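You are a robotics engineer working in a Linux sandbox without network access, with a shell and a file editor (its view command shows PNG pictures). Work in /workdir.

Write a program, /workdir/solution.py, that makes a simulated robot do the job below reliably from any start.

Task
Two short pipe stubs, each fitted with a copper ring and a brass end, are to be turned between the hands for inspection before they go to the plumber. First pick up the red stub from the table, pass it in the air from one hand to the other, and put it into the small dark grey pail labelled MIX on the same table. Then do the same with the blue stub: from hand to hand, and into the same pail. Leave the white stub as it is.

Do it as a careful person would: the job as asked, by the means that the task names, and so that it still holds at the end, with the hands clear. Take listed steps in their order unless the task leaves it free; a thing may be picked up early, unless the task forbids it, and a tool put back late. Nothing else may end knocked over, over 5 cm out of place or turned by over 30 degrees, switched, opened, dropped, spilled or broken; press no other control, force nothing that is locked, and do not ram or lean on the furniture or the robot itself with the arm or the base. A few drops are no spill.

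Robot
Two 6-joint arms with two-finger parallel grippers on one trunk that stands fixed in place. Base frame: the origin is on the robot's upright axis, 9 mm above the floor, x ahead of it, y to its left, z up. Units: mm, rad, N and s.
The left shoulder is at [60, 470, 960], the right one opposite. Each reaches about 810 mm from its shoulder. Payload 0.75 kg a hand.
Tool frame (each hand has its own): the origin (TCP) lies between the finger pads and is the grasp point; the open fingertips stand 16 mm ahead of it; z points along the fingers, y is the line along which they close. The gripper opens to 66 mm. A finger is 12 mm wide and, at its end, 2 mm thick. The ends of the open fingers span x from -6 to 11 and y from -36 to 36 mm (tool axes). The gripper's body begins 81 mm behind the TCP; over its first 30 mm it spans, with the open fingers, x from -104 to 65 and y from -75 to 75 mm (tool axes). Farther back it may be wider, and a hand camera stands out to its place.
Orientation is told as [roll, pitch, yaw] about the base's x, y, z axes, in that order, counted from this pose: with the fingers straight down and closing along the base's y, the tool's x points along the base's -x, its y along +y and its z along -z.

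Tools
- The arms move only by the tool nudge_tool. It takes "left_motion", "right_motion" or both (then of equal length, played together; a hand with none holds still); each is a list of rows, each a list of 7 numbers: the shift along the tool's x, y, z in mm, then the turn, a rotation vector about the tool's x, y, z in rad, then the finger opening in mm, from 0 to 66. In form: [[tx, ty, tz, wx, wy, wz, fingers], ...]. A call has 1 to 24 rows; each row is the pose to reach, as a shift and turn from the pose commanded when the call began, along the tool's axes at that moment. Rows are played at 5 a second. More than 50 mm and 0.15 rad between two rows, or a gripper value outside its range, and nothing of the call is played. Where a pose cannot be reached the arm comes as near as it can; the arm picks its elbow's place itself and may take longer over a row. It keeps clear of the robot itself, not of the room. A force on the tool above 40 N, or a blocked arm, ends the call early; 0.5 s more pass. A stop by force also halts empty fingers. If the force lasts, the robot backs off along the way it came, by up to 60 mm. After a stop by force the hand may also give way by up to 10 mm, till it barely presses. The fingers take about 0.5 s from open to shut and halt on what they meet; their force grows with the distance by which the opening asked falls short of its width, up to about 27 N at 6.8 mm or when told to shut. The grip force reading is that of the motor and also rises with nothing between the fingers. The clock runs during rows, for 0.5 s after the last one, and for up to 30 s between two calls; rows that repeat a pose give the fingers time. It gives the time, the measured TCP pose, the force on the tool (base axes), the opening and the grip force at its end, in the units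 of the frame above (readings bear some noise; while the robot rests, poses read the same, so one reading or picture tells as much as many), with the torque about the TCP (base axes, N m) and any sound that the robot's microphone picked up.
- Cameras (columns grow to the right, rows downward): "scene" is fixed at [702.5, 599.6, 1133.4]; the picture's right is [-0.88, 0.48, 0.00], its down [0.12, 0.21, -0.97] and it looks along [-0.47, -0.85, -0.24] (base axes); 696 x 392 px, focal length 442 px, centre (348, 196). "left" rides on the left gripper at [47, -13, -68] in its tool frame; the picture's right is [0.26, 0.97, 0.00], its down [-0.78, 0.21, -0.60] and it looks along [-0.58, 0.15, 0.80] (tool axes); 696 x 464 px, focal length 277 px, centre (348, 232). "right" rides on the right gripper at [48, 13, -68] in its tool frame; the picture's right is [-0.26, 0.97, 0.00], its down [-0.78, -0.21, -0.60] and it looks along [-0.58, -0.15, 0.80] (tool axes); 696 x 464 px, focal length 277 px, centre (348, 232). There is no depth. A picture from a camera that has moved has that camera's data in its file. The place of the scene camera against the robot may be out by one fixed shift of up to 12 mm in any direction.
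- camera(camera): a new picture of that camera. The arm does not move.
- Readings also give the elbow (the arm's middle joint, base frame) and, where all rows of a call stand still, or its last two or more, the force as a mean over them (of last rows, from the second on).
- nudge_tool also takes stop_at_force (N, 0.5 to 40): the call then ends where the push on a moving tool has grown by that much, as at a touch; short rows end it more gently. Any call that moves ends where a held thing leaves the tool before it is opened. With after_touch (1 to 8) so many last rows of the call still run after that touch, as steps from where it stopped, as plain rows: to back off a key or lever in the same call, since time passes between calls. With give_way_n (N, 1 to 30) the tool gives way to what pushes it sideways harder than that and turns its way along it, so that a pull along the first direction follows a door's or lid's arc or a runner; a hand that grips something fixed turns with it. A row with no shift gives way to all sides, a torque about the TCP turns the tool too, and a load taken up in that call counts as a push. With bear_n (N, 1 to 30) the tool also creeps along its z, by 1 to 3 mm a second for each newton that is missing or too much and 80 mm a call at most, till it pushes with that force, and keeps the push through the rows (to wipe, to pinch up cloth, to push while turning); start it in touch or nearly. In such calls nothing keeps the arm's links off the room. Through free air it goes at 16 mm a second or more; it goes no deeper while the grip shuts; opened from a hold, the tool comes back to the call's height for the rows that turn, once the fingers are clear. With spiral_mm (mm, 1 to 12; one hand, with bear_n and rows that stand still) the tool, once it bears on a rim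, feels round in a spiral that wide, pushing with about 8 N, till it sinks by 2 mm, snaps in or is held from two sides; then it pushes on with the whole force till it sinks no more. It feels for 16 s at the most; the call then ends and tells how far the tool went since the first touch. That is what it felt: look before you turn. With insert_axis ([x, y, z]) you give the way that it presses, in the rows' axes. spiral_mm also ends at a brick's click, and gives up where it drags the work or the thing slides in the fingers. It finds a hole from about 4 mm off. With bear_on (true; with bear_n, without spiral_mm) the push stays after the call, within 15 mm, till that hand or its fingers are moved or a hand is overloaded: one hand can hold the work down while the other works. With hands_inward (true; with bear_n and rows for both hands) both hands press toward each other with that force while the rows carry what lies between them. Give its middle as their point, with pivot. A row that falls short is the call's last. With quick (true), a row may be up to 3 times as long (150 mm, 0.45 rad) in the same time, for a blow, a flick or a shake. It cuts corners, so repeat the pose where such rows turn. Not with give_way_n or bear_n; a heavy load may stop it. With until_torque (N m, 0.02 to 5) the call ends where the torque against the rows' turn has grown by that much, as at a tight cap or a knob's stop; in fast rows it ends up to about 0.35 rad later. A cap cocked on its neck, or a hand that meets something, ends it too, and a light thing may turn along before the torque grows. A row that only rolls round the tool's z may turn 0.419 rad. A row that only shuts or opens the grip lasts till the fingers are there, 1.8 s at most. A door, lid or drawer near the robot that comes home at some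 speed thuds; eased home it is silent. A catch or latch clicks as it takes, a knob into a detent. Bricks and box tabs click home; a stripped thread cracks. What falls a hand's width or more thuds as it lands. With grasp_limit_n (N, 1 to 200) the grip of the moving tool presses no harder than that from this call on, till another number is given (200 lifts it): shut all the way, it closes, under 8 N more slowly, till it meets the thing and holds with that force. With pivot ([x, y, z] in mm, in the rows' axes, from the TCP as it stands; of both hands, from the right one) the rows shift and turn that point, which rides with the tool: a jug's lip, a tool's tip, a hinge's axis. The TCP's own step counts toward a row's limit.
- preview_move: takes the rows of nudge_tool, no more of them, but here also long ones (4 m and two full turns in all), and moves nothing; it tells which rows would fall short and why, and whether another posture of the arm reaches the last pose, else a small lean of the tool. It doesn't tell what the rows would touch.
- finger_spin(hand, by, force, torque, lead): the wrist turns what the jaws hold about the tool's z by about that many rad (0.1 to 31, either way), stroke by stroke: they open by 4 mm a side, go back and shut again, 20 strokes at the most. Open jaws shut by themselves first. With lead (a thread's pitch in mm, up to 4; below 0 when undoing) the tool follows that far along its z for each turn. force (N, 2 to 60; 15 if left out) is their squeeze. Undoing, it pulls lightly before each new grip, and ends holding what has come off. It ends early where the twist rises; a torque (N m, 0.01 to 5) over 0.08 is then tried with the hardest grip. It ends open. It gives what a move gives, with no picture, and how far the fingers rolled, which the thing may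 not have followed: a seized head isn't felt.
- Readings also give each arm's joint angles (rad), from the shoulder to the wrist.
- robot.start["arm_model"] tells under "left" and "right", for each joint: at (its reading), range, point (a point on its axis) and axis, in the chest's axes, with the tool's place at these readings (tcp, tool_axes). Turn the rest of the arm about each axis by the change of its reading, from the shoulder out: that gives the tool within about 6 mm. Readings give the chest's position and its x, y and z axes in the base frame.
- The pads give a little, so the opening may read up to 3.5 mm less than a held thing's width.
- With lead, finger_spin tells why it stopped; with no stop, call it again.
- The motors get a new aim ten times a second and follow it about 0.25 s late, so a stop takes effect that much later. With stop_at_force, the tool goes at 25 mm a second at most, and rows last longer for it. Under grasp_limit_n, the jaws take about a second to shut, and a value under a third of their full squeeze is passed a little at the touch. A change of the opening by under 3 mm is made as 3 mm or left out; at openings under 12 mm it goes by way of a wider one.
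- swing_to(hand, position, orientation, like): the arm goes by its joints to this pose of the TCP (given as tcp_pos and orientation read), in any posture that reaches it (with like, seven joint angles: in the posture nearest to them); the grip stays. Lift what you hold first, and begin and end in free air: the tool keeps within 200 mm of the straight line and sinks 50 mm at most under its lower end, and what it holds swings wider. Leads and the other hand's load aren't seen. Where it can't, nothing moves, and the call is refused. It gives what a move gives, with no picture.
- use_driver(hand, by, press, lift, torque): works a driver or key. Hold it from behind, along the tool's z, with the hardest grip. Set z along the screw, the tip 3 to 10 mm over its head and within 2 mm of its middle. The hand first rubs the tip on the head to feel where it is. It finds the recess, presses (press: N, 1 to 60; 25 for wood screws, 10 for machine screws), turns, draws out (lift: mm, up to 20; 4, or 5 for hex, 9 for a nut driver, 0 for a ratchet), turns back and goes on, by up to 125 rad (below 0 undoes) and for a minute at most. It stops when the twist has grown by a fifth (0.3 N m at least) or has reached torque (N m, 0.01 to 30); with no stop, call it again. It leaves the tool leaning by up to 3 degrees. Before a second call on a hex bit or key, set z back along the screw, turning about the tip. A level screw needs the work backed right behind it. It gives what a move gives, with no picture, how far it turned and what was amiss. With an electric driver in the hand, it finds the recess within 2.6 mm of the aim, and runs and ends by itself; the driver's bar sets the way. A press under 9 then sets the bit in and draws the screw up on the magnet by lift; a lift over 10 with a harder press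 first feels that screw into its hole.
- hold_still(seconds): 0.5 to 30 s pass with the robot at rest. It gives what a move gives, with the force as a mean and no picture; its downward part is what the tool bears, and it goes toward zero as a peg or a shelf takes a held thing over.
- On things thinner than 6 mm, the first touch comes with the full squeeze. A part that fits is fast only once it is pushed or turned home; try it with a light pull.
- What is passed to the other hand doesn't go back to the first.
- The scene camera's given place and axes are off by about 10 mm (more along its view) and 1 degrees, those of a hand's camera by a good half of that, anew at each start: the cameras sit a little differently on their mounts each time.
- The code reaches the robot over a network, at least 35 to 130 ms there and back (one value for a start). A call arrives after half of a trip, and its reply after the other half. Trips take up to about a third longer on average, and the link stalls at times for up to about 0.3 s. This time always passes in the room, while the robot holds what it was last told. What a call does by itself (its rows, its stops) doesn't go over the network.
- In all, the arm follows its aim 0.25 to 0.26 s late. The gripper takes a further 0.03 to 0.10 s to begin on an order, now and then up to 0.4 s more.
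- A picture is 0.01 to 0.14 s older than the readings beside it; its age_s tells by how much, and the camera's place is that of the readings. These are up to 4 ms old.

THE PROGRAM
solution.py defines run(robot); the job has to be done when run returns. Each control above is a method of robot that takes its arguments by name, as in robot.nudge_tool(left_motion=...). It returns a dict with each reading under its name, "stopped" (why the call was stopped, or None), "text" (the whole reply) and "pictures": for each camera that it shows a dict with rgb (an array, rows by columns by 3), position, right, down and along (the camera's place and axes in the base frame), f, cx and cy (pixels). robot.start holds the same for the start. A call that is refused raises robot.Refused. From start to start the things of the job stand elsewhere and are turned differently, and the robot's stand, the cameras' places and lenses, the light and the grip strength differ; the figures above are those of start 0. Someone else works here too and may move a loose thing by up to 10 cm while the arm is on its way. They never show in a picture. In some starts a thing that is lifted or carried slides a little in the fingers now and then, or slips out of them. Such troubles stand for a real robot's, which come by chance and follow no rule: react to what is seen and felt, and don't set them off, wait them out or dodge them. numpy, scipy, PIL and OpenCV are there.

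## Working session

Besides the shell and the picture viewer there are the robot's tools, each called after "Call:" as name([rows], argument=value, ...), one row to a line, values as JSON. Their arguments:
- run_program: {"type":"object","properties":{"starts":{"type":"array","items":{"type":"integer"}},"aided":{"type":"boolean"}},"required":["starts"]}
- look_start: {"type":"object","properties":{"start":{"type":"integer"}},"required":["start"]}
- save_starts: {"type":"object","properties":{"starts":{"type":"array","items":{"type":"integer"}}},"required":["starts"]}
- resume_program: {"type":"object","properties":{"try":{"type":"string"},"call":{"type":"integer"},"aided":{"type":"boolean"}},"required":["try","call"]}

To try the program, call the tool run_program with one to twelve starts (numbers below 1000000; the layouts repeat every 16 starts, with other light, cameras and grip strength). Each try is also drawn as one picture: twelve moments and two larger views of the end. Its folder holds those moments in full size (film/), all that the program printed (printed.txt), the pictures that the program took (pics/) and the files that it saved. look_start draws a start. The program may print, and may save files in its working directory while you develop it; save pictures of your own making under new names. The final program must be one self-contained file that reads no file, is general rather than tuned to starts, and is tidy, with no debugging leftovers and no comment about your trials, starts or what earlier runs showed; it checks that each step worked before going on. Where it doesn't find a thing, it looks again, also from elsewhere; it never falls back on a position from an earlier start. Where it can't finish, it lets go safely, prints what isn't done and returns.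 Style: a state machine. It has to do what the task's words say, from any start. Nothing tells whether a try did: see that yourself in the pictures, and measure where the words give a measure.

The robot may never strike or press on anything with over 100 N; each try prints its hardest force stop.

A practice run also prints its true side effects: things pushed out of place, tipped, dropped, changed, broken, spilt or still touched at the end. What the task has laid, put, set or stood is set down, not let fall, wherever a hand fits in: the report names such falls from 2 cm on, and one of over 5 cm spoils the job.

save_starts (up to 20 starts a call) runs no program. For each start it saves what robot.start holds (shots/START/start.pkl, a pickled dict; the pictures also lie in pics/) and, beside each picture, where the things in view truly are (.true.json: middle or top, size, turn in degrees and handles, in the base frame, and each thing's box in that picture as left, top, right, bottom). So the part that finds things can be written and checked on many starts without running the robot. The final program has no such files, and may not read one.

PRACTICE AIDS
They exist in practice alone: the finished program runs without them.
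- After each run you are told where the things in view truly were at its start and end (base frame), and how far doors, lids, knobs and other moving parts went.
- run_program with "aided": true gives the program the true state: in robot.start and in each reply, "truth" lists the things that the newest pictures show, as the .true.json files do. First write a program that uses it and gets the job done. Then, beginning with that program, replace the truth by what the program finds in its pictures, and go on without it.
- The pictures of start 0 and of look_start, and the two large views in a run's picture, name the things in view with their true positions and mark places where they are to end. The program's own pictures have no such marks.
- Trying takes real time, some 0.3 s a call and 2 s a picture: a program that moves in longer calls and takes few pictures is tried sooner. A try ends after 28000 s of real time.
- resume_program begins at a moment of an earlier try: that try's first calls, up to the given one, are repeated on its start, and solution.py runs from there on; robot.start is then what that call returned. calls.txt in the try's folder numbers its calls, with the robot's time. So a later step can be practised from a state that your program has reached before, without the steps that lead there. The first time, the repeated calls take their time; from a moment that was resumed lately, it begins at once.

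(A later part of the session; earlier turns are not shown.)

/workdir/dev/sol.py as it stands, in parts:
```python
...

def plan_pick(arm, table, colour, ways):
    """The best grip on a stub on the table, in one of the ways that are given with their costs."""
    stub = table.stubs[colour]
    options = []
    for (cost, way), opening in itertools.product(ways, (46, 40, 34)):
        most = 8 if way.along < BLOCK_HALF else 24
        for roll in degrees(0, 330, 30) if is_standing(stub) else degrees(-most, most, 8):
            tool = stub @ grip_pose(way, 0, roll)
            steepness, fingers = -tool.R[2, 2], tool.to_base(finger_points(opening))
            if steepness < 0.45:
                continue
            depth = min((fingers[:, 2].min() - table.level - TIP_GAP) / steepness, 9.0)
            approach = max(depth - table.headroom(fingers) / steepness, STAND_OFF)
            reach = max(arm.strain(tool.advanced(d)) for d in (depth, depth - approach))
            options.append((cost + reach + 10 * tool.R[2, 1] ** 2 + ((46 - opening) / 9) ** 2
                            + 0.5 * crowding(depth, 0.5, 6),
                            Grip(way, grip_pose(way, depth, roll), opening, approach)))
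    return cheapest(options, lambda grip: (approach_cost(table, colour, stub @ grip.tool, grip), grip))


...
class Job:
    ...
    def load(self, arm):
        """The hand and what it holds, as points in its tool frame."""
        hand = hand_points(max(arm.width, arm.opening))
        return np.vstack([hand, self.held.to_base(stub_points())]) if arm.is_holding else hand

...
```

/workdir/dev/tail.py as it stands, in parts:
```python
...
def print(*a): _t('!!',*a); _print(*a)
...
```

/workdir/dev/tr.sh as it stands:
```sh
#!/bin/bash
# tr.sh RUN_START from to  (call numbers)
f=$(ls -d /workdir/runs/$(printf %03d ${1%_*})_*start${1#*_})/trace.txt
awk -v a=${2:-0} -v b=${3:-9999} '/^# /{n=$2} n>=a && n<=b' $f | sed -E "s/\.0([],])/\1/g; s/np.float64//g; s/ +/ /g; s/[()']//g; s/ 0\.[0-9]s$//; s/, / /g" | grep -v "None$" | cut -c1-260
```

Call:
run_program(starts=[100,101,102,103,104,105,106,107,108,109,110,111])

```text
start 100: the program ran to its end; ended at 233 s after 124 calls; force stops 0; side effects: none; picture: runs/012_start100/film.png
truly, at the start (base frame, mm): pipe stub with ring middle [445.0, 28.0, 776.0], turned 118.0 degrees; mixing pail middle [569.0, -59.0, 828.0], turned -85.0 degrees; pipe stub with ring middle [353.0, 18.0, 776.0], turned -50.0 degrees; socket case right catch middle [302.0, 290.0, 822.0], turned to 0.0 degrees (shut 0.0, open 80.0); pipe stub with ring middle [403.0, -111.0, 776.0], turned -85.0 degrees; socket case lid middle [386.0, 376.0, 838.0], turned to -0.0 degrees (shut 0.0, open 100.0); socket case middle [388.0, 376.0, 796.0], turned -85.0 degrees; socket case left catch middle [288.0, 445.0, 822.0], turned to 0.0 degrees (shut 0.0, open 80.0)
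truly, at the end (base frame, mm): pipe stub with ring middle [586.0, -38.0, 826.0], turned -142.0 degrees; mixing pail middle [569.0, -59.0, 828.0], turned -85.0 degrees; pipe stub with ring middle [595.0, -77.0, 826.0], turned -142.0 degrees; socket case right catch middle [302.0, 290.0, 822.0], turned to 0.0 degrees (shut 0.0, open 80.0); socket case lid middle [386.0, 376.0, 838.0], turned to -0.0 degrees (shut 0.0, open 100.0); socket case left catch middle [288.0, 445.0, 822.0], turned to 0.0 degrees (shut 0.0, open 80.0); pipe stub with ring middle [403.0, -111.0, 776.0], turned -85.0 degrees; socket case middle [388.0, 376.0, 796.0], turned -85.0 degrees
truly, parts that move: socket case right catch turns from 0 (shut) to 80 (open) degrees: 0 at the start, 0 to 0 on the way, 0 at the end; socket case lid turns from 0 (shut) to 100 (open) degrees: -0 at the start, -0 to -0 on the way, -0 at the end; socket case left catch turns from 0 (shut) to 80 (open) degrees: 0 at the start, 0 to 0 on the way, 0 at the end; marking case lid turns from 0 (shut) to 100 (open) degrees: -0 at the start, -0 to -0 on the way, -0 at the end; marking case left catch turns from 0 (shut) to 80 (open) degrees: 0 at the start, 0 to 0 on the way, 0 at the end

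start 101: the program ran to its end; ended at 202 s after 121 calls; force stops 0; side effects: none; picture: runs/012_start101/film.png
truly, at the start (base frame, mm): pipe stub with ring middle [413.0, 85.0, 778.0], turned -177.0 degrees; mixing pail middle [457.0, -75.0, 830.0], turned 80.0 degrees; pipe stub with ring middle [298.0, 40.0, 778.0], turned 51.0 degrees; pipe stub with ring middle [345.0, -79.0, 778.0], turned -87.0 degrees; socket case right catch middle [257.0, 325.0, 824.0], turned to 0.0 degrees (shut 0.0, open 80.0); socket case lid middle [344.0, 408.0, 840.0], turned to -0.0 degrees (shut 0.0, open 100.0); socket case middle [346.0, 408.0, 798.0], turned -87.0 degrees; socket case left catch middle [248.0, 480.0, 824.0], turned to 0.0 degrees (shut 0.0, open 80.0)
truly, at the end (base frame, mm): pipe stub with ring middle [485.0, -66.0, 828.0], turned 96.0 degrees; mixing pail middle [457.0, -75.0, 830.0], turned 80.0 degrees; pipe stub with ring middle [440.0, -90.0, 828.0], turned 96.0 degrees; socket case right catch middle [257.0, 325.0, 824.0], turned to 0.0 degrees (shut 0.0, open 80.0); socket case lid middle [344.0, 408.0, 840.0], turned to -0.0 degrees (shut 0.0, open 100.0); pipe stub with ring middle [345.0, -79.0, 778.0], turned -87.0 degrees; socket case middle [346.0, 408.0, 798.0], turned -87.0 degrees
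truly, parts that move: socket case right catch turns from 0 (shut) to 80 (open) degrees: 0 at the start, 0 to 0 on the way, 0 at the end; socket case lid turns from 0 (shut) to 100 (open) degrees: -0 at the start, -0 to -0 on the way, -0 at the end; socket case left catch turns from 0 (shut) to 80 (open) degrees: 0 at the start, 0 to 0 on the way, 0 at the end; marking case lid turns from 0 (shut) to 100 (open) degrees: -0 at the start, -0 to -0 on the way, -0 at the end; marking case left catch turns from 0 (shut) to 80 (open) degrees: 0 at the start, 0 to 0 on the way, 0 at the end

start 102: the program ran to its end; ended at 94 s after 44 calls; force stops 0; side effects: none; picture: runs/012_start102/film.png
truly, at the start (base frame, mm): pipe stub with ring middle [509.0, -31.0, 771.0], turned -132.0 degrees; mixing pail middle [448.0, -244.0, 823.0], turned -13.0 degrees; pipe stub with ring middle [422.0, -15.0, 771.0], turned -111.0 degrees; pipe stub with ring middle [346.0, -153.0, 771.0], turned -132.0 degrees; socket case right catch middle [572.0, 193.0, 817.0], turned to 0.0 degrees (shut 0.0, open 80.0)
truly, at the end (base frame, mm): pipe stub with ring middle [509.0, -31.0, 771.0], turned -132.0 degrees; mixing pail middle [448.0, -244.0, 823.0], turned -13.0 degrees; pipe stub with ring middle [422.0, -15.0, 771.0], turned -111.0 degrees; pipe stub with ring middle [346.0, -153.0, 771.0], turned -132.0 degrees; socket case right catch middle [572.0, 193.0, 817.0], turned to 0.0 degrees (shut 0.0, open 80.0)
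truly, parts that move: socket case right catch turns from 0 (shut) to 80 (open) degrees: 0 at the start, 0 to 0 on the way, 0 at the end; socket case lid turns from 0 (shut) to 100 (open) degrees: -0 at the start, -0 to -0 on the way, -0 at the end; marking case lid turns from 0 (shut) to 100 (open) degrees: -0 at the start, -0 to -0 on the way, -0 at the end; socket case left catch turns from 0 (shut) to 80 (open) degrees: 0 at the start, 0 to 0 on the way, 0 at the end
CHOOSE: the hands can't get the red stub from where it is into the pail
CHOOSE: the hands can't get the red stub from where it is into the pail
CHOOSE: the hands can't get the red stub from where it is into the pail
CHOOSE: the hands can't get the red stub from where it is into the pail
CHOOSE: the hands can't get the red stub from where it is into the pail
CHOOSE: the hands can't get the red stub from where it is into the pail
CHOOSE: the hands can't get the red stub from where it is into the pail
CHOOSE: the hands can't get the red stub from where it is into the pail
CHOOSE: the hands can't get the red stub from where it is into the pail
CHOOSE: the hands can't get the red stub from where it is into the pail
Not done: the red stub hasn't been passed on and put into the pail.
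Not done: the blue stub hasn't been passed on and put into the pail.

start 103: the program ran to its end; ended at 271 s after 135 calls; force stops 0; side effects: none; picture: runs/012_start103/film.png
truly, at the start (base frame, mm): pipe stub with ring middle [416.0, 95.0, 762.0], turned 78.0 degrees; mixing pail middle [550.0, 35.0, 815.0], turned -94.0 degrees; pipe stub with ring middle [350.0, 65.0, 762.0], turned 86.0 degrees; pipe stub with ring middle [390.0, -71.0, 762.0], turned -90.0 degrees; socket case right catch middle [329.0, 337.0, 809.0], turned to 0.0 degrees (shut 0.0, open 80.0); large wrench socket middle [396.0, 330.0, 771.0], turned -93.0 degrees; socket case lid middle [420.0, 415.0, 825.0], turned to -0.0 degrees (shut 0.0, open 100.0); socket case middle [422.0, 415.0, 782.0], turned -90.0 degrees; socket case left catch middle [329.0, 493.0, 809.0], turned to 0.0 degrees (shut 0.0, open 80.0)
truly, at the end (base frame, mm): pipe stub with ring middle [583.0, 23.0, 813.0], turned -135.0 degrees; mixing pail middle [550.0, 35.0, 815.0], turned -94.0 degrees; pipe stub with ring middle [543.0, 45.0, 813.0], turned -135.0 degrees; socket case right catch middle [329.0, 337.0, 809.0], turned to 0.0 degrees (shut 0.0, open 80.0); socket case lid middle [420.0, 415.0, 825.0], turned to -0.0 degrees (shut 0.0, open 100.0); pipe stub with ring middle [390.0, -71.0, 762.0], turned -90.0 degrees; socket case middle [422.0, 415.0, 782.0], turned -90.0 degrees
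truly, parts that move: socket case right catch turns from 0 (shut) to 80 (open) degrees: 0 at the start, 0 to 0 on the way, 0 at the end; socket case lid turns from 0 (shut) to 100 (open) degrees: -0 at the start, -0 to -0 on the way, -0 at the end; socket case left catch turns from 0 (shut) to 80 (open) degrees: 0 at the start, 0 to 0 on the way, 0 at the end; marking case lid turns from 0 (shut) to 100 (open) degrees: -0 at the start, -0 to -0 on the way, -0 at the end; marking case left catch turns from 0 (shut) to 80 (open) degrees: 0 at the start, 0 to 0 on the way, 0 at the end
APPROACH: the blue stub is no longer where it was

start 104: the program ran to its end; ended at 209 s after 114 calls; force stops 0; side effects: none; picture: runs/012_start104/film.png
truly, at the start (base frame, mm): pipe stub with ring middle [337.0, 135.0, 764.0], turned -89.0 degrees; mixing pail middle [450.0, 57.0, 817.0], turned -87.0 degrees; pipe stub with ring middle [294.0, 64.0, 764.0], turned -95.0 degrees; pipe stub with ring middle [302.0, -66.0, 764.0], turned -89.0 degrees; socket case lid middle [318.0, 421.0, 827.0], turned to -0.0 degrees (shut 0.0, open 100.0); socket case middle [320.0, 421.0, 784.0], turned -89.0 degrees; socket case left catch middle [225.0, 496.0, 811.0], turned to 0.0 degrees (shut 0.0, open 80.0); marking case lid middle [664.0, 299.0, 837.0], turned to -0.0 degrees (shut 0.0, open 100.0)
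truly, at the end (base frame, mm): pipe stub with ring middle [472.0, 71.0, 815.0], turned -159.0 degrees; mixing pail middle [450.0, 57.0, 817.0], turned -87.0 degrees; pipe stub with ring middle [461.0, 29.0, 815.0], turned -159.0 degrees; socket case right catch middle [229.0, 340.0, 811.0], turned to 0.0 degrees (shut 0.0, open 80.0); socket case lid middle [318.0, 421.0, 827.0], turned to -0.0 degrees (shut 0.0, open 100.0); pipe stub with ring middle [302.0, -66.0, 764.0], turned -89.0 degrees; socket case middle [320.0, 421.0, 784.0], turned -89.0 degrees
truly, parts that move: socket case lid turns from 0 (shut) to 100 (open) degrees: -0 at the start, -0 to -0 on the way, -0 at the end; socket case left catch turns from 0 (shut) to 80 (open) degrees: 0 at the start, 0 to 0 on the way, 0 at the end; marking case lid turns from 0 (shut) to 100 (open) degrees: -0 at the start, -0 to -0 on the way, -0 at the end; socket case right catch turns from 0 (shut) to 80 (open) degrees: 0 at the start, 0 to 0 on the way, 0 at the end; marking case left catch turns from 0 (shut) to 80 (open) degrees: 0 at the start, 0 to 0 on the way, 0 at the end; marking case right catch turns from 0 (shut) to 80 (open) degrees: 0 at the start, 0 to 0 on the way, 0 at the end

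start 105: the program ran to its end; ended at 223 s after 125 calls; force stops 0; side effects: none; picture: runs/012_start105/film.png
truly, at the start (base frame, mm): pipe stub with ring middle [374.0, 65.0, 777.0], turned -96.0 degrees; mixing pail middle [472.0, 2.0, 829.0], turned -96.0 degrees; pipe stub with ring middle [310.0, 21.0, 777.0], turned -96.0 degrees; socket case right catch middle [293.0, 282.0, 823.0], turned to 0.0 degrees (shut 0.0, open 80.0); socket case lid middle [392.0, 351.0, 839.0], turned to -0.0 degrees (shut 0.0, open 100.0); pipe stub with ring middle [314.0, -130.0, 777.0], turned -96.0 degrees; socket case middle [393.0, 350.0, 797.0], turned -96.0 degrees; socket case left catch middle [309.0, 438.0, 823.0], turned to 0.0 degrees (shut 0.0, open 80.0)
truly, at the end (base frame, mm): pipe stub with ring middle [488.0, -18.0, 827.0], turned -95.0 degrees; mixing pail middle [472.0, 2.0, 829.0], turned -96.0 degrees; pipe stub with ring middle [456.0, 20.0, 827.0], turned -77.0 degrees; socket case right catch middle [293.0, 282.0, 823.0], turned to 0.0 degrees (shut 0.0, open 80.0); socket case lid middle [392.0, 351.0, 839.0], turned to -0.0 degrees (shut 0.0, open 100.0); pipe stub with ring middle [314.0, -130.0, 777.0], turned -96.0 degrees; socket case middle [393.0, 350.0, 797.0], turned -96.0 degrees
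truly, parts that move: socket case right catch turns from 0 (shut) to 80 (open) degrees: 0 at the start, 0 to 0 on the way, 0 at the end; socket case lid turns from 0 (shut) to 100 (open) degrees: -0 at the start, -0 to -0 on the way, -0 at the end; socket case left catch turns from 0 (shut) to 80 (open) degrees: 0 at the start, 0 to 0 on the way, 0 at the end; marking case lid turns from 0 (shut) to 100 (open) degrees: -0 at the start, -0 to -0 on the way, -0 at the end; marking case left catch turns from 0 (shut) to 80 (open) degrees: 0 at the start, 0 to 0 on the way, 0 at the end
APPROACH: the red stub is no longer where it was

start 106: the program ran to its end; ended at 216 s after 121 calls; force stops 0; side effects: none; picture: runs/012_start106/film.png
truly, at the start (base frame, mm): pipe stub with ring middle [368.0, 66.0, 769.0], turned 78.0 degrees; mixing pail middle [501.0, 8.0, 821.0], turned -98.0 degrees; pipe stub with ring middle [315.0, 67.0, 769.0], turned -92.0 degrees; socket case right catch middle [279.0, 326.0, 815.0], turned to 0.0 degrees (shut 0.0, open 80.0); socket case lid middle [372.0, 402.0, 831.0], turned to -0.0 degrees (shut 0.0, open 100.0); pipe stub with ring middle [331.0, -84.0, 769.0], turned -92.0 degrees; socket case middle [374.0, 402.0, 789.0], turned -92.0 degrees; socket case left catch middle [283.0, 482.0, 815.0], turned to 0.0 degrees (shut 0.0, open 80.0); marking case lid middle [712.0, 262.0, 841.0], turned to -0.0 degrees (shut 0.0, open 100.0)
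truly, at the end (base frame, mm): pipe stub with ring middle [521.0, 26.0, 819.0], turned -109.0 degrees; mixing pail middle [501.0, 8.0, 821.0], turned -98.0 degrees; pipe stub with ring middle [492.0, -2.0, 819.0], turned -109.0 degrees; socket case right catch middle [279.0, 326.0, 815.0], turned to 0.0 degrees (shut 0.0, open 80.0); socket case lid middle [372.0, 402.0, 831.0], turned to -0.0 degrees (shut 0.0, open 100.0); pipe stub with ring middle [331.0, -84.0, 769.0], turned -92.0 degrees; socket case middle [374.0, 402.0, 789.0], turned -92.0 degrees
truly, parts that move: socket case right catch turns from 0 (shut) to 80 (open) degrees: 0 at the start, 0 to 0 on the way, 0 at the end; socket case lid turns from 0 (shut) to 100 (open) degrees: -0 at the start, -0 to -0 on the way, -0 at the end; socket case left catch turns from 0 (shut) to 80 (open) degrees: 0 at the start, 0 to 0 on the way, 0 at the end; marking case lid turns from 0 (shut) to 100 (open) degrees: -0 at the start, -0 to -0 on the way, -0 at the end; marking case left catch turns from 0 (shut) to 80 (open) degrees: 0 at the start, 0 to 0 on the way, 0 at the end

start 107: the program ran to its end; ended at 197 s after 117 calls; force stops 0; side effects: none; picture: runs/012_start107/film.png
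truly, at the start (base frame, mm): pipe stub with ring middle [375.0, 38.0, 768.0], turned 89.0 degrees; mixing pail middle [508.0, -27.0, 820.0], turned -91.0 degrees; pipe stub with ring middle [330.0, 21.0, 768.0], turned -90.0 degrees; socket case right catch middle [285.0, 279.0, 814.0], turned to 0.0 degrees (shut 0.0, open 80.0); pipe stub with ring middle [351.0, -128.0, 768.0], turned -90.0 degrees; socket case lid middle [376.0, 358.0, 830.0], turned to -0.0 degrees (shut 0.0, open 100.0); socket case middle [378.0, 358.0, 788.0], turned -90.0 degrees; socket case left catch middle [284.0, 435.0, 814.0], turned to 0.0 degrees (shut 0.0, open 80.0)
truly, at the end (base frame, mm): pipe stub with ring middle [529.0, -11.0, 818.0], turned -160.0 degrees; mixing pail middle [508.0, -27.0, 820.0], turned -91.0 degrees; pipe stub with ring middle [527.0, -56.0, 818.0], turned -160.0 degrees; socket case right catch middle [285.0, 279.0, 814.0], turned to 0.0 degrees (shut 0.0, open 80.0); socket case lid middle [376.0, 358.0, 830.0], turned to -0.0 degrees (shut 0.0, open 100.0); pipe stub with ring middle [351.0, -128.0, 768.0], turned -90.0 degrees; socket case middle [378.0, 358.0, 788.0], turned -90.0 degrees
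truly, parts that move: socket case right catch turns from 0 (shut) to 80 (open) degrees: 0 at the start, 0 to 0 on the way, 0 at the end; socket case lid turns from 0 (shut) to 100 (open) degrees: -0 at the start, -0 to -0 on the way, -0 at the end; socket case left catch turns from 0 (shut) to 80 (open) degrees: 0 at the start, 0 to 0 on the way, 0 at the end; marking case lid turns from 0 (shut) to 100 (open) degrees: -0 at the start, -0 to -0 on the way, -0 at the end

start 108: the program ran to its end; ended at 214 s after 129 calls; force stops 0; side effects: none; picture: runs/012_start108/film.png
truly, at the start (base frame, mm): pipe stub with ring middle [509.0, 55.0, 774.0], turned -132.0 degrees; mixing pail middle [534.0, -89.0, 826.0], turned 150.0 degrees; pipe stub with ring middle [431.0, 43.0, 774.0], turned 62.0 degrees; pipe stub with ring middle [345.0, -67.0, 774.0], turned -132.0 degrees; socket case right catch middle [571.0, 279.0, 820.0], turned to 0.0 degrees (shut 0.0, open 80.0)
truly, at the end (base frame, mm): pipe stub with ring middle [556.0, -76.0, 824.0], turned 149.0 degrees; mixing pail middle [534.0, -89.0, 826.0], turned 150.0 degrees; pipe stub with ring middle [517.0, -107.0, 824.0], turned 149.0 degrees; pipe stub with ring middle [345.0, -67.0, 774.0], turned -132.0 degrees; socket case right catch middle [571.0, 279.0, 820.0], turned to 0.0 degrees (shut 0.0, open 80.0)
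truly, parts that move: socket case right catch turns from 0 (shut) to 80 (open) degrees: 0 at the start, 0 to 0 on the way, 0 at the end; socket case lid turns from 0 (shut) to 100 (open) degrees: -0 at the start, -0 to -0 on the way, -0 at the end; marking case lid turns from 0 (shut) to 100 (open) degrees: -0 at the start, -0 to -0 on the way, -0 at the end; socket case left catch turns from 0 (shut) to 80 (open) degrees: 0 at the start, 0 to 0 on the way, 0 at the end; marking case left catch turns from 0 (shut) to 80 (open) degrees: 0 at the start, 0 to 0 on the way, 0 at the end
APPROACH: the blue stub is no longer where it was

start 109: the program ran to its end; ended at 203 s after 118 calls; force stops 0; side effects: none; picture: runs/012_start109/film.png
truly, at the start (base frame, mm): pipe stub with ring middle [393.0, 60.0, 778.0], turned -100.0 degrees; mixing pail middle [498.0, -127.0, 831.0], turned 125.0 degrees; pipe stub with ring middle [330.0, 31.0, 778.0], turned -93.0 degrees; pipe stub with ring middle [364.0, -107.0, 778.0], turned -91.0 degrees; socket case right catch middle [310.0, 302.0, 824.0], turned to 0.0 degrees (shut 0.0, open 80.0); socket case lid middle [404.0, 378.0, 841.0], turned to -0.0 degrees (shut 0.0, open 100.0); socket case middle [405.0, 378.0, 798.0], turned -91.0 degrees
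truly, at the end (base frame, mm): pipe stub with ring middle [524.0, -135.0, 828.0], turned 113.0 degrees; mixing pail middle [498.0, -127.0, 831.0], turned 125.0 degrees; pipe stub with ring middle [471.0, -144.0, 828.0], turned 113.0 degrees; socket case right catch middle [310.0, 302.0, 824.0], turned to 0.0 degrees (shut 0.0, open 80.0); socket case lid middle [404.0, 378.0, 841.0], turned to -0.0 degrees (shut 0.0, open 100.0); pipe stub with ring middle [364.0, -107.0, 778.0], turned -91.0 degrees; socket case left catch middle [314.0, 458.0, 824.0], turned to 0.0 degrees (shut 0.0, open 80.0); socket case middle [405.0, 378.0, 798.0], turned -91.0 degrees
truly, parts that move: socket case right catch turns from 0 (shut) to 80 (open) degrees: 0 at the start, 0 to 0 on the way, 0 at the end; socket case lid turns from 0 (shut) to 100 (open) degrees: -0 at the start, -0 to -0 on the way, -0 at the end; socket case left catch turns from 0 (shut) to 80 (open) degrees: 0 at the start, 0 to 0 on the way, 0 at the end; marking case lid turns from 0 (shut) to 100 (open) degrees: -0 at the start, -0 to -0 on the way, -0 at the end; marking case left catch turns from 0 (shut) to 80 (open) degrees: 0 at the start, 0 to 0 on the way, 0 at the end

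start 110: the program ran to its end; ended at 211 s after 120 calls; force stops 0; side effects: none; picture: runs/012_start110/film.png
truly, at the start (base frame, mm): pipe stub with ring middle [443.0, 55.0, 775.0], turned 72.0 degrees; mixing pail middle [536.0, -116.0, 828.0], turned 68.0 degrees; pipe stub with ring middle [369.0, 27.0, 775.0], turned -107.0 degrees; pipe stub with ring middle [402.0, -113.0, 775.0], turned -88.0 degrees; socket case right catch middle [324.0, 293.0, 822.0], turned to 0.0 degrees (shut 0.0, open 80.0); socket case lid middle [412.0, 374.0, 838.0], turned to -0.0 degrees (shut 0.0, open 100.0); socket case middle [414.0, 374.0, 795.0], turned -88.0 degrees; socket case left catch middle [318.0, 449.0, 822.0], turned to 0.0 degrees (shut 0.0, open 80.0)
truly, at the end (base frame, mm): pipe stub with ring middle [561.0, -120.0, 826.0], turned 83.0 degrees; mixing pail middle [536.0, -116.0, 828.0], turned 68.0 degrees; pipe stub with ring middle [516.0, -132.0, 826.0], turned 83.0 degrees; socket case right catch middle [324.0, 293.0, 822.0], turned to 0.0 degrees (shut 0.0, open 80.0); socket case lid middle [412.0, 374.0, 838.0], turned to -0.0 degrees (shut 0.0, open 100.0); pipe stub with ring middle [402.0, -113.0, 775.0], turned -88.0 degrees; socket case middle [414.0, 374.0, 795.0], turned -88.0 degrees
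truly, parts that move: socket case right catch turns from 0 (shut) to 80 (open) degrees: 0 at the start, 0 to 0 on the way, 0 at the end; socket case lid turns from 0 (shut) to 100 (open) degrees: -0 at the start, -0 to -0 on the way, -0 at the end; socket case left catch turns from 0 (shut) to 80 (open) degrees: 0 at the start, 0 to 0 on the way, 0 at the end; marking case lid turns from 0 (shut) to 100 (open) degrees: -0 at the start, -0 to -0 on the way, -0 at the end; marking case left catch turns from 0 (shut) to 80 (open) degrees: 0 at the start, 0 to 0 on the way, 0 at the end

start 111: the program ran to its end; ended at 207 s after 120 calls; force stops 0; side effects: none; picture: runs/012_start111/film.png
truly, at the start (base frame, mm): pipe stub with ring middle [542.0, 59.0, 773.0], turned -131.0 degrees; mixing pail middle [483.0, -116.0, 826.0], turned 61.0 degrees; pipe stub with ring middle [445.0, 53.0, 773.0], turned -164.0 degrees; pipe stub with ring middle [381.0, -66.0, 773.0], turned -131.0 degrees; socket case right catch middle [602.0, 283.0, 820.0], turned to 0.0 degrees (shut 0.0, open 80.0)
truly, at the end (base frame, mm): pipe stub with ring middle [507.0, -107.0, 824.0], turned 71.0 degrees; mixing pail middle [483.0, -116.0, 826.0], turned 61.0 degrees; pipe stub with ring middle [465.0, -127.0, 824.0], turned 71.0 degrees; pipe stub with ring middle [381.0, -66.0, 773.0], turned -131.0 degrees
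truly, parts that move: socket case right catch turns from 0 (shut) to 80 (open) degrees: 0 at the start, 0 to 0 on the way, 0 at the end; socket case lid turns from 0 (shut) to 100 (open) degrees: -0 at the start, -0 to -0 on the way, -0 at the end; socket case left catch turns from 0 (shut) to 80 (open) degrees: 0 at the start, 0 to 0 on the way, 0 at the end; marking case lid turns from 0 (shut) to 100 (open) degrees: -0 at the start, -0 to -0 on the way, -0 at the end
```

Call:
save_starts(starts=[102,108,111,112,113,114,115,116,117,118,119,120,121,122,123,124,125,126,127,134])

```text
shots/102: start.pkl, pics/000_scene.true.json, pics/000_right.true.json, pics/000_left.true.json
shots/108: start.pkl, pics/000_scene.true.json, pics/000_right.true.json, pics/000_left.true.json
shots/111: start.pkl, pics/000_scene.true.json, pics/000_right.true.json, pics/000_left.true.json
shots/112: start.pkl, pics/000_scene.true.json, pics/000_right.true.json, pics/000_left.true.json
shots/113: start.pkl, pics/000_scene.true.json, pics/000_right.true.json, pics/000_left.true.json
shots/114: start.pkl, pics/000_scene.true.json, pics/000_right.true.json, pics/000_left.true.json
shots/115: start.pkl, pics/000_scene.true.json, pics/000_right.true.json, pics/000_left.true.json
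shots/116: start.pkl, pics/000_scene.true.json, pics/000_right.true.json, pics/000_left.true.json
shots/117: start.pkl, pics/000_scene.true.json, pics/000_right.true.json, pics/000_left.true.json
shots/118: start.pkl, pics/000_scene.true.json, pics/000_right.true.json, pics/000_left.true.json
shots/119: start.pkl, pics/000_scene.true.json, pics/000_right.true.json, pics/000_left.true.json
shots/120: start.pkl, pics/000_scene.true.json, pics/000_right.true.json, pics/000_left.true.json
shots/121: start.pkl, pics/000_scene.true.json, pics/000_right.true.json, pics/000_left.true.json
shots/122: start.pkl, pics/000_scene.true.json, pics/000_right.true.json, pics/000_left.true.json
shots/123: start.pkl, pics/000_scene.true.json, pics/000_right.true.json, pics/000_left.true.json
shots/124: start.pkl, pics/000_scene.true.json, pics/000_right.true.json, pics/000_left.true.json
shots/125: start.pkl, pics/000_scene.true.json, pics/000_right.true.json, pics/000_left.true.json
shots/126: start.pkl, pics/000_scene.true.json, pics/000_right.true.json, pics/000_left.true.json
shots/127: start.pkl, pics/000_scene.true.json, pics/000_right.true.json, pics/000_left.true.json
shots/134: start.pkl, pics/000_scene.true.json, pics/000_right.true.json, pics/000_left.true.json
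```

View /workdir/runs/012_start102/film.png

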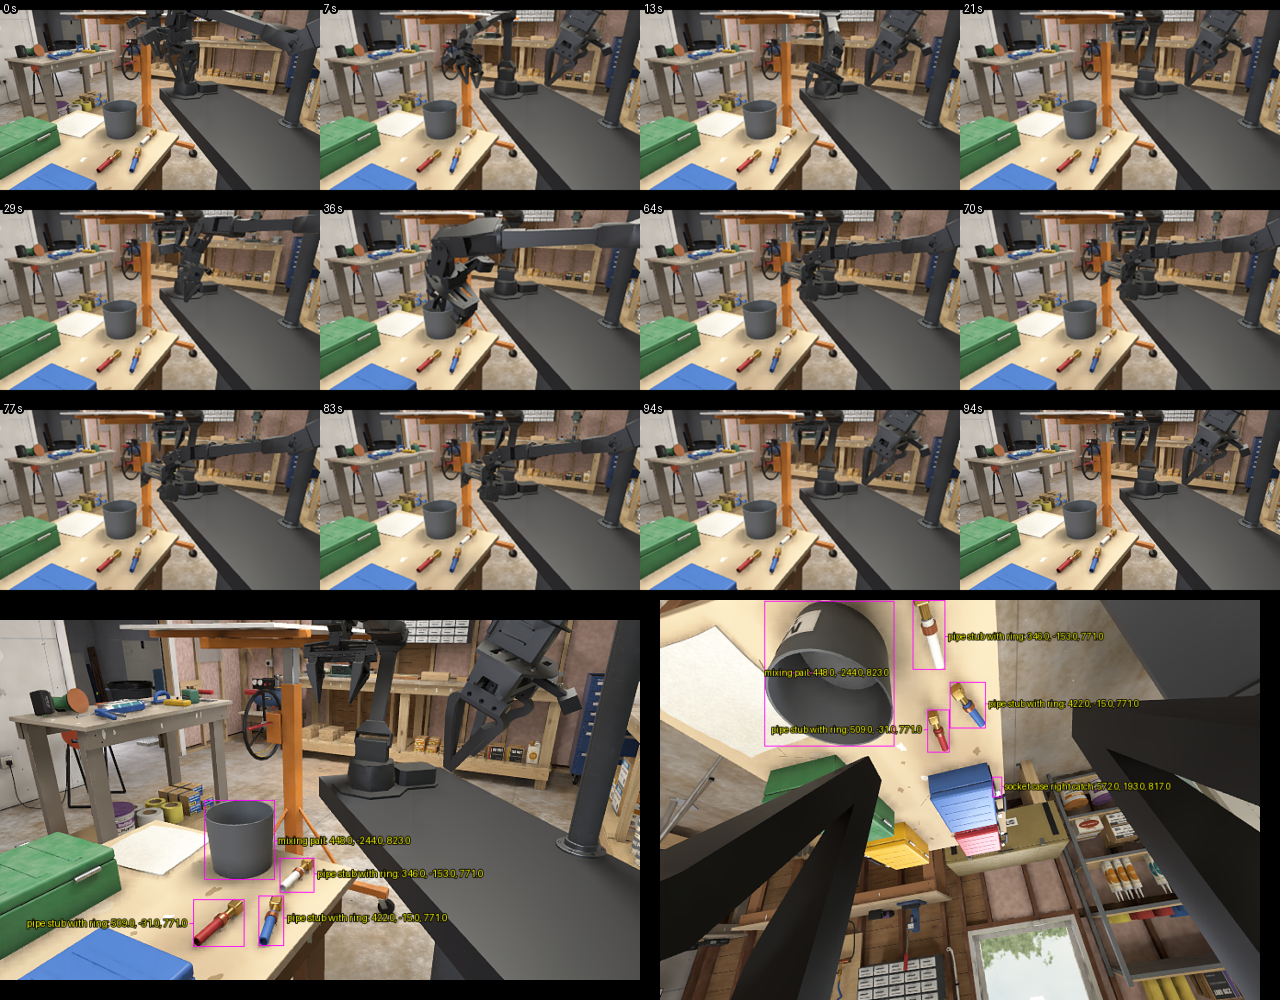

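Call:
save_starts(starts=[1000,1001,1002,1003,1004,1005,1006,1007,1008,1009,1010,1011,1012,1013,1014,1015,16,17,18,19])

```text
shots/1000: start.pkl, pics/000_scene.true.json, pics/000_right.true.json, pics/000_left.true.json
shots/1001: start.pkl, pics/000_scene.true.json, pics/000_right.true.json, pics/000_left.true.json
shots/1002: start.pkl, pics/000_scene.true.json, pics/000_right.true.json, pics/000_left.true.json
shots/1003: start.pkl, pics/000_scene.true.json, pics/000_right.true.json, pics/000_left.true.json
shots/1004: start.pkl, pics/000_scene.true.json, pics/000_right.true.json, pics/000_left.true.json
shots/1005: start.pkl, pics/000_scene.true.json, pics/000_right.true.json, pics/000_left.true.json
shots/1006: start.pkl, pics/000_scene.true.json, pics/000_right.true.json, pics/000_left.true.json
shots/1007: start.pkl, pics/000_scene.true.json, pics/000_right.true.json, pics/000_left.true.json
shots/1008: start.pkl, pics/000_scene.true.json, pics/000_right.true.json, pics/000_left.true.json
shots/1009: start.pkl, pics/000_scene.true.json, pics/000_right.true.json, pics/000_left.true.json
shots/1010: start.pkl, pics/000_scene.true.json, pics/000_right.true.json, pics/000_left.true.json
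shots/1011: start.pkl, pics/000_scene.true.json, pics/000_right.true.json, pics/000_left.true.json
shots/1012: start.pkl, pics/000_scene.true.json, pics/000_right.true.json, pics/000_left.true.json
shots/1013: start.pkl, pics/000_scene.true.json, pics/000_right.true.json, pics/000_left.true.json
shots/1014: start.pkl, pics/000_scene.true.json, pics/000_right.true.json, pics/000_left.true.json
shots/1015: start.pkl, pics/000_scene.true.json, pics/000_right.true.json, pics/000_left.true.json
shots/16: start.pkl, pics/000_scene.true.json, pics/000_right.true.json, pics/000_left.true.json
shots/17: start.pkl, pics/000_scene.true.json, pics/000_right.true.json, pics/000_left.true.json
shots/18: start.pkl, pics/000_scene.true.json, pics/000_right.true.json, pics/000_left.true.json
shots/19: start.pkl, pics/000_scene.true.json, pics/000_right.true.json, pics/000_left.true.json
```

Call:
save_starts(starts=[500000,500001,500002,500003,500004,500005,500006,500007,500008,500009,500010,500011,500012,500013,500014,500015,20,21,22,24])

```text
shots/500000: start.pkl, pics/000_scene.true.json, pics/000_right.true.json, pics/000_left.true.json
shots/500001: start.pkl, pics/000_scene.true.json, pics/000_right.true.json, pics/000_left.true.json
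shots/500002: start.pkl, pics/000_scene.true.json, pics/000_right.true.json, pics/000_left.true.json
shots/500003: start.pkl, pics/000_scene.true.json, pics/000_right.true.json, pics/000_left.true.json
shots/500004: start.pkl, pics/000_scene.true.json, pics/000_right.true.json, pics/000_left.true.json
shots/500005: start.pkl, pics/000_scene.true.json, pics/000_right.true.json, pics/000_left.true.json
shots/500006: start.pkl, pics/000_scene.true.json, pics/000_right.true.json, pics/000_left.true.json
shots/500007: start.pkl, pics/000_scene.true.json, pics/000_right.true.json, pics/000_left.true.json
shots/500008: start.pkl, pics/000_scene.true.json, pics/000_right.true.json, pics/000_left.true.json
shots/500009: start.pkl, pics/000_scene.true.json, pics/000_right.true.json, pics/000_left.true.json
shots/500010: start.pkl, pics/000_scene.true.json, pics/000_right.true.json, pics/000_left.true.json
shots/500011: start.pkl, pics/000_scene.true.json, pics/000_right.true.json, pics/000_left.true.json
shots/500012: start.pkl, pics/000_scene.true.json, pics/000_right.true.json, pics/000_left.true.json
shots/500013: start.pkl, pics/000_scene.true.json, pics/000_right.true.json, pics/000_left.true.json
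shots/500014: start.pkl, pics/000_scene.true.json, pics/000_right.true.json, pics/000_left.true.json
shots/500015: start.pkl, pics/000_scene.true.json, pics/000_right.true.json, pics/000_left.true.json
shots/20: start.pkl, pics/000_scene.true.json, pics/000_right.true.json, pics/000_left.true.json
shots/21: start.pkl, pics/000_scene.true.json, pics/000_right.true.json, pics/000_left.true.json
shots/22: start.pkl, pics/000_scene.true.json, pics/000_right.true.json, pics/000_left.true.json
shots/24: start.pkl, pics/000_scene.true.json, pics/000_right.true.json, pics/000_left.true.json
```

```bash
cd /workdir/dev; cat > lay.py <<'E'
import json,pickle,numpy as np,os,sys
def things(s):
    best=[]
    for c in ('scene','left','right'):
        th=[t for t in json.load(open(f'/workdir/shots/{s}/pics/000_{c}.true.json'))['things'] if 'stub' in t['name'] or 'pail' in t['name']]
        if len(th)>len(best): best=th
    return best
ALL=sorted(map(int,os.listdir('/workdir/shots')))
if __name__=='__main__':
  for s in sorted(ALL,key=lambda s:(s%16,s)):
    th=things(s); st=[t for t in th if 'stub' in t['name']]; p=[t for t in th if 'pail' in t['name']][0]['centre']
    dl=lambda c:np.hypot(c[0]-60,c[1]-470); dr=lambda c:np.hypot(c[0]-60,c[1]+470)
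    if len(sys.argv)>1 and (len(st)<3 or abs(st[2]['yaw']+90)<12) and max(dl(t['centre']) for t in st[:2])<590 and dr(p)<680: continue
    print(s%16,s,*['%d,%d,%d'%(*t['centre'][:2],t['yaw']) for t in st],'P %d,%d'%tuple(p[:2]),'| %d %d %d'%(dl(st[0]['centre']),dl(st[1]['centre']),dr(p)))
E
python3 lay.py
```

```text
0 0 443,114,-115 359,59,-87 387,-90,-87 P 487,-67 | 522 508 587
0 16 443,114,-115 359,59,-87 387,-90,-87 P 487,-67 | 522 508 587
0 112 443,114,-115 359,59,-87 387,-90,-87 P 487,-67 | 522 508 587
0 1008 443,114,-115 359,59,-87 387,-90,-87 P 487,-67 | 522 508 587
0 500000 443,114,-115 359,59,-87 387,-90,-87 P 487,-67 | 522 508 587
1 1 419,129,-92 382,87,-92 373,-70,-92 P 502,-38 | 495 500 618
1 17 419,129,-92 382,87,-92 373,-70,-92 P 502,-38 | 495 500 618
1 113 419,129,-92 382,87,-92 373,-70,-92 P 502,-38 | 495 500 618
1 1009 419,129,-92 382,87,-92 373,-70,-92 P 502,-38 | 495 500 618
1 500001 419,129,-92 382,87,-92 373,-70,-92 P 502,-38 | 495 500 618
2 2 416,92,-84 361,36,-84 396,-111,-84 P 496,-71 | 519 528 591
2 18 416,92,-84 361,36,-84 396,-111,-84 P 496,-71 | 519 528 591
2 114 361,137,-84 306,81,-84 341,-66,-84 P 441,-26 | 448 460 585
2 1010 361,137,-84 306,81,-84 341,-66,-84 P 441,-26 | 448 460 585
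2 500002 361,137,-84 306,81,-84 341,-66,-84 P 441,-26 | 448 460 585
3 3 419,63,113 364,45,-84 398,-103,-84 P 506,-86 | 542 522 588
3 19 360,157,113 304,139,-84 339,-8,-84 P 447,9 | 433 411 615
3 115 419,63,113 364,45,-84 398,-103,-84 P 506,-86 | 542 522 588
3 1011 360,158,113 304,140,-84 339,-8,-84 P 447,9 | 432 410 615
3 500003 419,63,113 364,45,-84 398,-103,-84 P 506,-86 | 542 522 588
4 4 390,73,118 298,64,-50 349,-66,-85 P 514,-14 | 516 470 643
4 20 390,73,118 298,64,-50 349,-66,-85 P 514,-14 | 516 470 643
4 116 456,-70,73 384,-12,-95 328,-139,-130 P 482,-220 | 669 580 490
4 1012 445,28,118 353,18,-50 403,-111,-85 P 569,-59 | 586 538 654
4 500004 456,-70,73 384,-12,-95 328,-139,-130 P 482,-220 | 669 580 490
5 5 413,85,-177 298,40,51 345,-79,-87 P 457,-75 | 522 491 560
5 21 413,85,-177 298,40,51 345,-79,-87 P 457,-75 | 522 491 560
5 117 413,85,-177 298,40,51 345,-79,-87 P 457,-75 | 522 491 560
5 1013 413,85,-177 298,40,51 345,-79,-87 P 457,-75 | 522 491 560
5 500005 413,85,-177 298,40,51 345,-79,-87 P 457,-75 | 522 491 560
6 6 345,86,-87 273,35,-66 316,-116,-87 P 453,-108 | 478 484 534
6 22 445,91,-87 372,41,-66 416,-111,-87 P 553,-103 | 540 530 614
6 102 509,-31,-132 422,-15,-111 346,-153,-132 P 448,-244 | 672 605 449
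6 118 345,86,-87 273,35,-66 316,-116,-87 P 453,-108 | 478 484 534
6 134 509,-31,-132 422,-15,-111 346,-153,-132 P 448,-244 | 672 605 449
6 1014 445,91,-87 372,41,-66 416,-111,-87 P 553,-103 | 540 530 614
6 500006 509,-31,-132 422,-15,-111 346,-153,-132 P 448,-244 | 672 605 449
7 7 416,95,78 350,65,86 390,-71,-90 P 550,36 | 517 498 704
7 119 416,95,78 350,65,86 390,-71,-90 P 550,36 | 517 498 704
7 1015 416,95,78 350,65,86 390,-71,-90 P 550,35 | 517 498 703
7 500007 416,95,78 350,65,86 390,-71,-90 P 550,36 | 517 498 704
8 8 337,135,-89 294,64,-95 302,-66,-89 P 450,57 | 434 468 655
8 24 438,87,-89 395,16,-95 403,-114,-89 P 551,9 | 538 564 685
8 120 438,87,-89 395,16,-95 403,-114,-89 P 551,9 | 538 564 685
8 1000 337,135,-89 294,64,-95 302,-66,-89 P 450,57 | 434 468 655
8 500008 337,135,-89 294,64,-95 302,-66,-89 P 450,57 | 434 468 655
9 9 374,65,-96 310,21,-96 314,-130,-96 P 472,2 | 512 513 626
9 121 374,65,-96 310,21,-96 314,-130,-96 P 472,2 | 512 513 626
9 1001 374,65,-96 310,21,-96 314,-130,-96 P 472,2 | 512 513 626
9 500009 374,65,-96 310,21,-96 314,-130,-96 P 472,2 | 512 513 626
10 10 368,66,78 315,67,-92 331,-84,-92 P 501,8 | 508 476 650
10 122 368,66,78 315,67,-92 331,-84,-92 P 501,8 | 508 476 650
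10 1002 368,66,78 315,67,-92 331,-84,-92 P 501,8 | 508 476 650
10 500010 368,66,78 315,67,-92 331,-83,-92 P 501,8 | 508 476 650
11 11 375,38,89 330,21,-90 351,-128,-90 P 508,-27 | 534 523 630
11 123 375,38,89 330,22,-90 351,-128,-90 P 508,-27 | 534 523 630
11 1003 375,38,89 330,22,-90 351,-128,-90 P 508,-27 | 534 523 630
11 500011 375,38,89 330,21,-90 351,-128,-90 P 508,-27 | 534 523 630
12 12 337,99,-87 290,36,107 308,-103,-87 P 457,15 | 463 491 626
12 108 509,55,-132 431,43,62 345,-67,-132 P 534,-89 | 611 565 608
12 124 337,99,-87 290,36,107 308,-103,-87 P 457,15 | 463 491 626
12 1004 509,55,-132 431,43,62 345,-67,-132 P 534,-89 | 611 565 608
12 500012 337,99,-87 290,36,107 308,-103,-87 P 457,15 | 463 491 626
13 13 393,60,-100 330,31,-93 364,-107,-91 P 498,-127 | 528 515 556
13 125 393,60,-100 330,31,-93 364,-107,-91 P 498,-127 | 528 515 556
13 1005 393,60,-100 330,31,-93 364,-107,-91 P 498,-127 | 528 515 556
13 500013 393,60,-100 330,31,-93 364,-107,-91 P 498,-127 | 528 515 556
14 14 443,55,72 369,27,-107 402,-113,-88 P 536,-116 | 564 540 593
14 126 443,55,72 369,27,-107 402,-113,-88 P 536,-116 | 564 540 593
14 1006 443,55,72 369,27,-107 402,-113,-88 P 536,-116 | 564 540 593
14 500014 443,55,72 369,27,-107 402,-113,-88 P 536,-116 | 564 540 593
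15 15 409,179,-86 344,106,-119 382,-23,-86 P 490,13 | 454 461 646
15 111 542,59,-131 445,53,-164 381,-66,-131 P 483,-116 | 633 567 551
15 127 409,179,-86 344,106,-119 382,-23,-86 P 490,13 | 454 461 646
15 1007 409,179,-86 344,106,-119 382,-23,-86 P 490,13 | 454 461 646
15 500015 409,179,-86 344,106,-119 382,-23,-86 P 490,13 | 454 461 646
```

```bash
cd /workdir/dev; for r in 12_100 12_104 12_105 12_108 12_111 12_103 10_12 7_8; do echo $r $(bash tr.sh $r | grep -E "plan_pick|== PICK_UP" -A3 | grep -E "plan_pick|^# [0-9]+ (left|right) 2 t" | sed -E 's/ t [0-9.]+ F \[[^]]*\]//; s/plan_pick/\n  /' | tr '\n' ' '); done; bash tr.sh 12_102 22 30 | cut -c1-200; cat src/45_calib.py | head -40
```

```text
12_100 left 0.2 0 -15 [ 1.8 0. -6.8] 46 # 40 left 2 w 20.9 66.1 left 4.1 42.25 0 flip [42.2 0. -6.4] 46 right 0.6 0 0 [ 0. -0.6 -4.3] 46 # 87 left 2 w 19.1 66.1
12_104 left 4.5 42.25 15 [40.9 0. -5.2] 46 # 37 left 2 w 19.1 66.1 left 1.9 0 0 [ 0. 0. -7.8] 46 right 0.5 0 -15 [ 1.8 0. -6.8] 46 # 83 right 2 w 66.1 21.2
12_105 left 10.3 42.25 30 flip [39.9 0. -4. ] 46 right 3.7 0 -30 [ 3.2 0. -5.5] 46 # 50 right 2 w 66.0 20.9 right 0.1 0 0 [ 0. 0. -7.8] 46 # 95 right 2 w 66.0 20.9
12_108 left 7.9 42.25 0 [42.2 -0.3 -1.1] 34 # 38 left 2 w 19.5 65.9 left 0.4 0 -15 [ 1.8 0. -6.8] 46 left 0.7 0 0 [ 0. 0.6 -4.3] 46 # 98 left 2 w 21.4 65.9
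12_111 left 9.3 42.25 0 [42.2 -0.3 -1.1] 34 # 38 left 2 w 19.5 66.0 left 0.2 0 -15 [ 1.8 0. -6.8] 46 # 86 left 2 w 21.3 65.7
12_103 left 0.2 0 -15 [ 1.8 0. -6.8] 46 right 10.3 42.25 30 [41.7 0.1 -0.9] 40 # 39 left 2 w 21.0 66.0 left 0 0 0 [ 0. 0. -7.8] 46 right 0.9 0 30 [-3.2 0. -5.5] 46 right 0.2 0 15 [-1.8 0. -6.6] 46 # 97 right 2 w 66.0 21.0
10_12 left 4.2 42.25 0 [42.2 -0.4 -2.9] 46 # 37 left 2 w 19.4 65.9 left 0.6 0 0 [ 0. -0.6 -4.3] 46 right 0.2 0 15 [-1.8 0. -6.6] 46 # 83 left 2 w 21.1 65.9
7_8 left 3.8 42.25 15 [40.9 0. -5.2] 46 # 37 left 2 w 19.1 65.9 left 2 0 0 [ 0. 0. -7.8] 46 right 2.1 0 -15 [ 1.8 0. -6.8] 46 # 85 left 2 w 20.9 65.9
# 22 left 17 t 40.2 F [7.2 -7.4 8.1] w 65.9 65.9 
# 23 cam left []
 fit_camera_mount [ 50.8 -12.2 -64.4] 1.0
 fit_camera_mount [ 50.8 -12.3 -64.5] 0.98
 calibrate 30 766.2 [[-1.1 -0.6 -0.5 2.3 1.6 1.3] [-1.  -0.2 -0.8 2.1 1.3 -0.3]] {blue: [424.7 -14.5 776.2] pail: [ 449.7 -241.1 766.2] red: [512.2 -30.6 776.2] white: [ 348.7 -152.5 776.2]}
 calibrate 32 766.0 [[-1.1 -0.5 -0.4 2.3 1.6 1.3] [-0.9 -0.1 -0.8 2.1 1.2 -0.2]] {blue: [424.3 -14.5 776. ] pail: [ 449.4 -241.1 766. ] red: [511.7 -30.3 776. ] white: [ 348.4 -152.4 776. ]}
== LOCATE
# 24 left 22 t 56.8 F [-7 17.4 -2.6] w 65.9 65.9 
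# 25 cam left []
 find_pail [ 449.3 -241.4 889.7] m0.95 d0.4
 find_lying_stub red [511.1 -29.5 776.8] ax [66.7 74.5 -2.8] m0.91 d2.8
 find_lying_stub blue [425.7 -12.8 772.6] ax [35.6 93.5 -1.1] m0.91 d2.1
 find_lying_stub white [ 348.3 -152.2 773.6] ax [66.8 74.3 -4.6] m0.92 d1.5
== CHOOSE
 plan_pick right 0.2 0 -15  [ 1.8 0.  -6.8] 46
!! CHOOSE: the hands cant get the red stub from where it is into the pail
== RECOVER
== LOCATE
# 26 left 3 t 60.1 F [8.5 -22.2 0.8] w 65.9 65.9 
# 27 cam left []
 find_pail [ 448.9 -242.2 890.6] m0.95 d0.4
 find_lying_stub red [510.9 -30.6 778. ] ax [66.8 74.4 -3.5] m0.92 d2.8
 find_lying_stub blue [425.8 -13.7 772.8] ax [35.8 93.4 -1.2] m0.91 d2.0
 find_lying_stub white [ 348.3 -153.1 773.4] ax [66.7 74.4 -3.2] m0.93 d1.5
== CHOOSE
 plan_pick right 0.2 0 -15  [ 1.8 0.  -6.8] 46
!! CHOOSE: the hands cant get the red stub from where it is into the pail
== RECOVER
== LOCATE
# 28 left 3 t 63.5 F [2.7 -4.9 -5.6] w 65.9 65.9 
# 29 cam left []
 find_pail [ 449. -241.6 889.8] m0.97 d0.4
 find_lying_stub red [510.9 -29.9 776.9] ax [66.7 74.4 -2.9] m0.91 d2.8
 find_lying_stub blue [425.4 -13.2 772.4] ax [35.7 93.4 -1.1] m0.90 d2.0
 find_lying_stub white [ 348. -152.5 773.5] ax [67.1 73.9 -5.4] m0.93 d1.7
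== CHOOSE
 plan_pick right 0.2 0 -15  [ 1.8 0.  -6.8] 46
!! CHOOSE: the hands cant get the red stub from where it is into the pail
== RECOVER
== LOCATE
# 30 left 3 t 66.9 F [0.6 -1 -7.6] w 65.9 65.9 
# ---------------------------------------------------------------- calibration

Observation = namedtuple("Observation", "arm read_joints name points doubt")


def landmarks(name):
    return np.array([[0, 0, 0], [0, 0, PAIL_HEIGHT] if name == "pail" else [PIPE_END, 0, 0]], float)


def resting_pose(name, x, y, yaw, level):
    if name == "pail":
        return Pose(np.array([x, y, level]), np.eye(3))
    return Pose(np.array([x, y, level + BLOCK_HALF + 0.5]), lying_axes(yaw))


def observe(arm, picture, read_joints, level, level_doubt, lean_doubt):
    """The things that a picture shows well, each as its landmarks in the camera's frame."""
    view = arm.view_of(picture, read_joints, arm.width)
    sightings = {colour: find_lying_stub(view, colour, level, level_doubt)
                 for colour in ("red", "blue", "white")}
    sightings["pail"] = find_pail(view, np.r_[WORK_AREA + [50, 0], level], 220, level_doubt, lean_doubt)
    return [Observation(arm, read_joints, name, view.pose.to_local(seen.pose.to_base(landmarks(name))),
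                        seen.doubt) for name, seen in sightings.items() if seen and seen.doubt < 6]


def calibrate(arms, observations):
    """Finds the joint offsets with which all views agree on one level table with still things.

    Sets the arms' offsets; gives the table's level and the things' poses.
    """
    names = sorted({seen.name for seen in observations})
    first = len(arms) * 6 + 1

    def camera(x, seen):
        offset = x[6 * arms.index(seen.arm):][:6]
        return seen.arm.pose_at(seen.read_joints + offset) @ seen.arm.mount

    def thing(x, name):
        return resting_pose(name, *x[first + 3 * names.index(name):][:3], x[first - 1])
```

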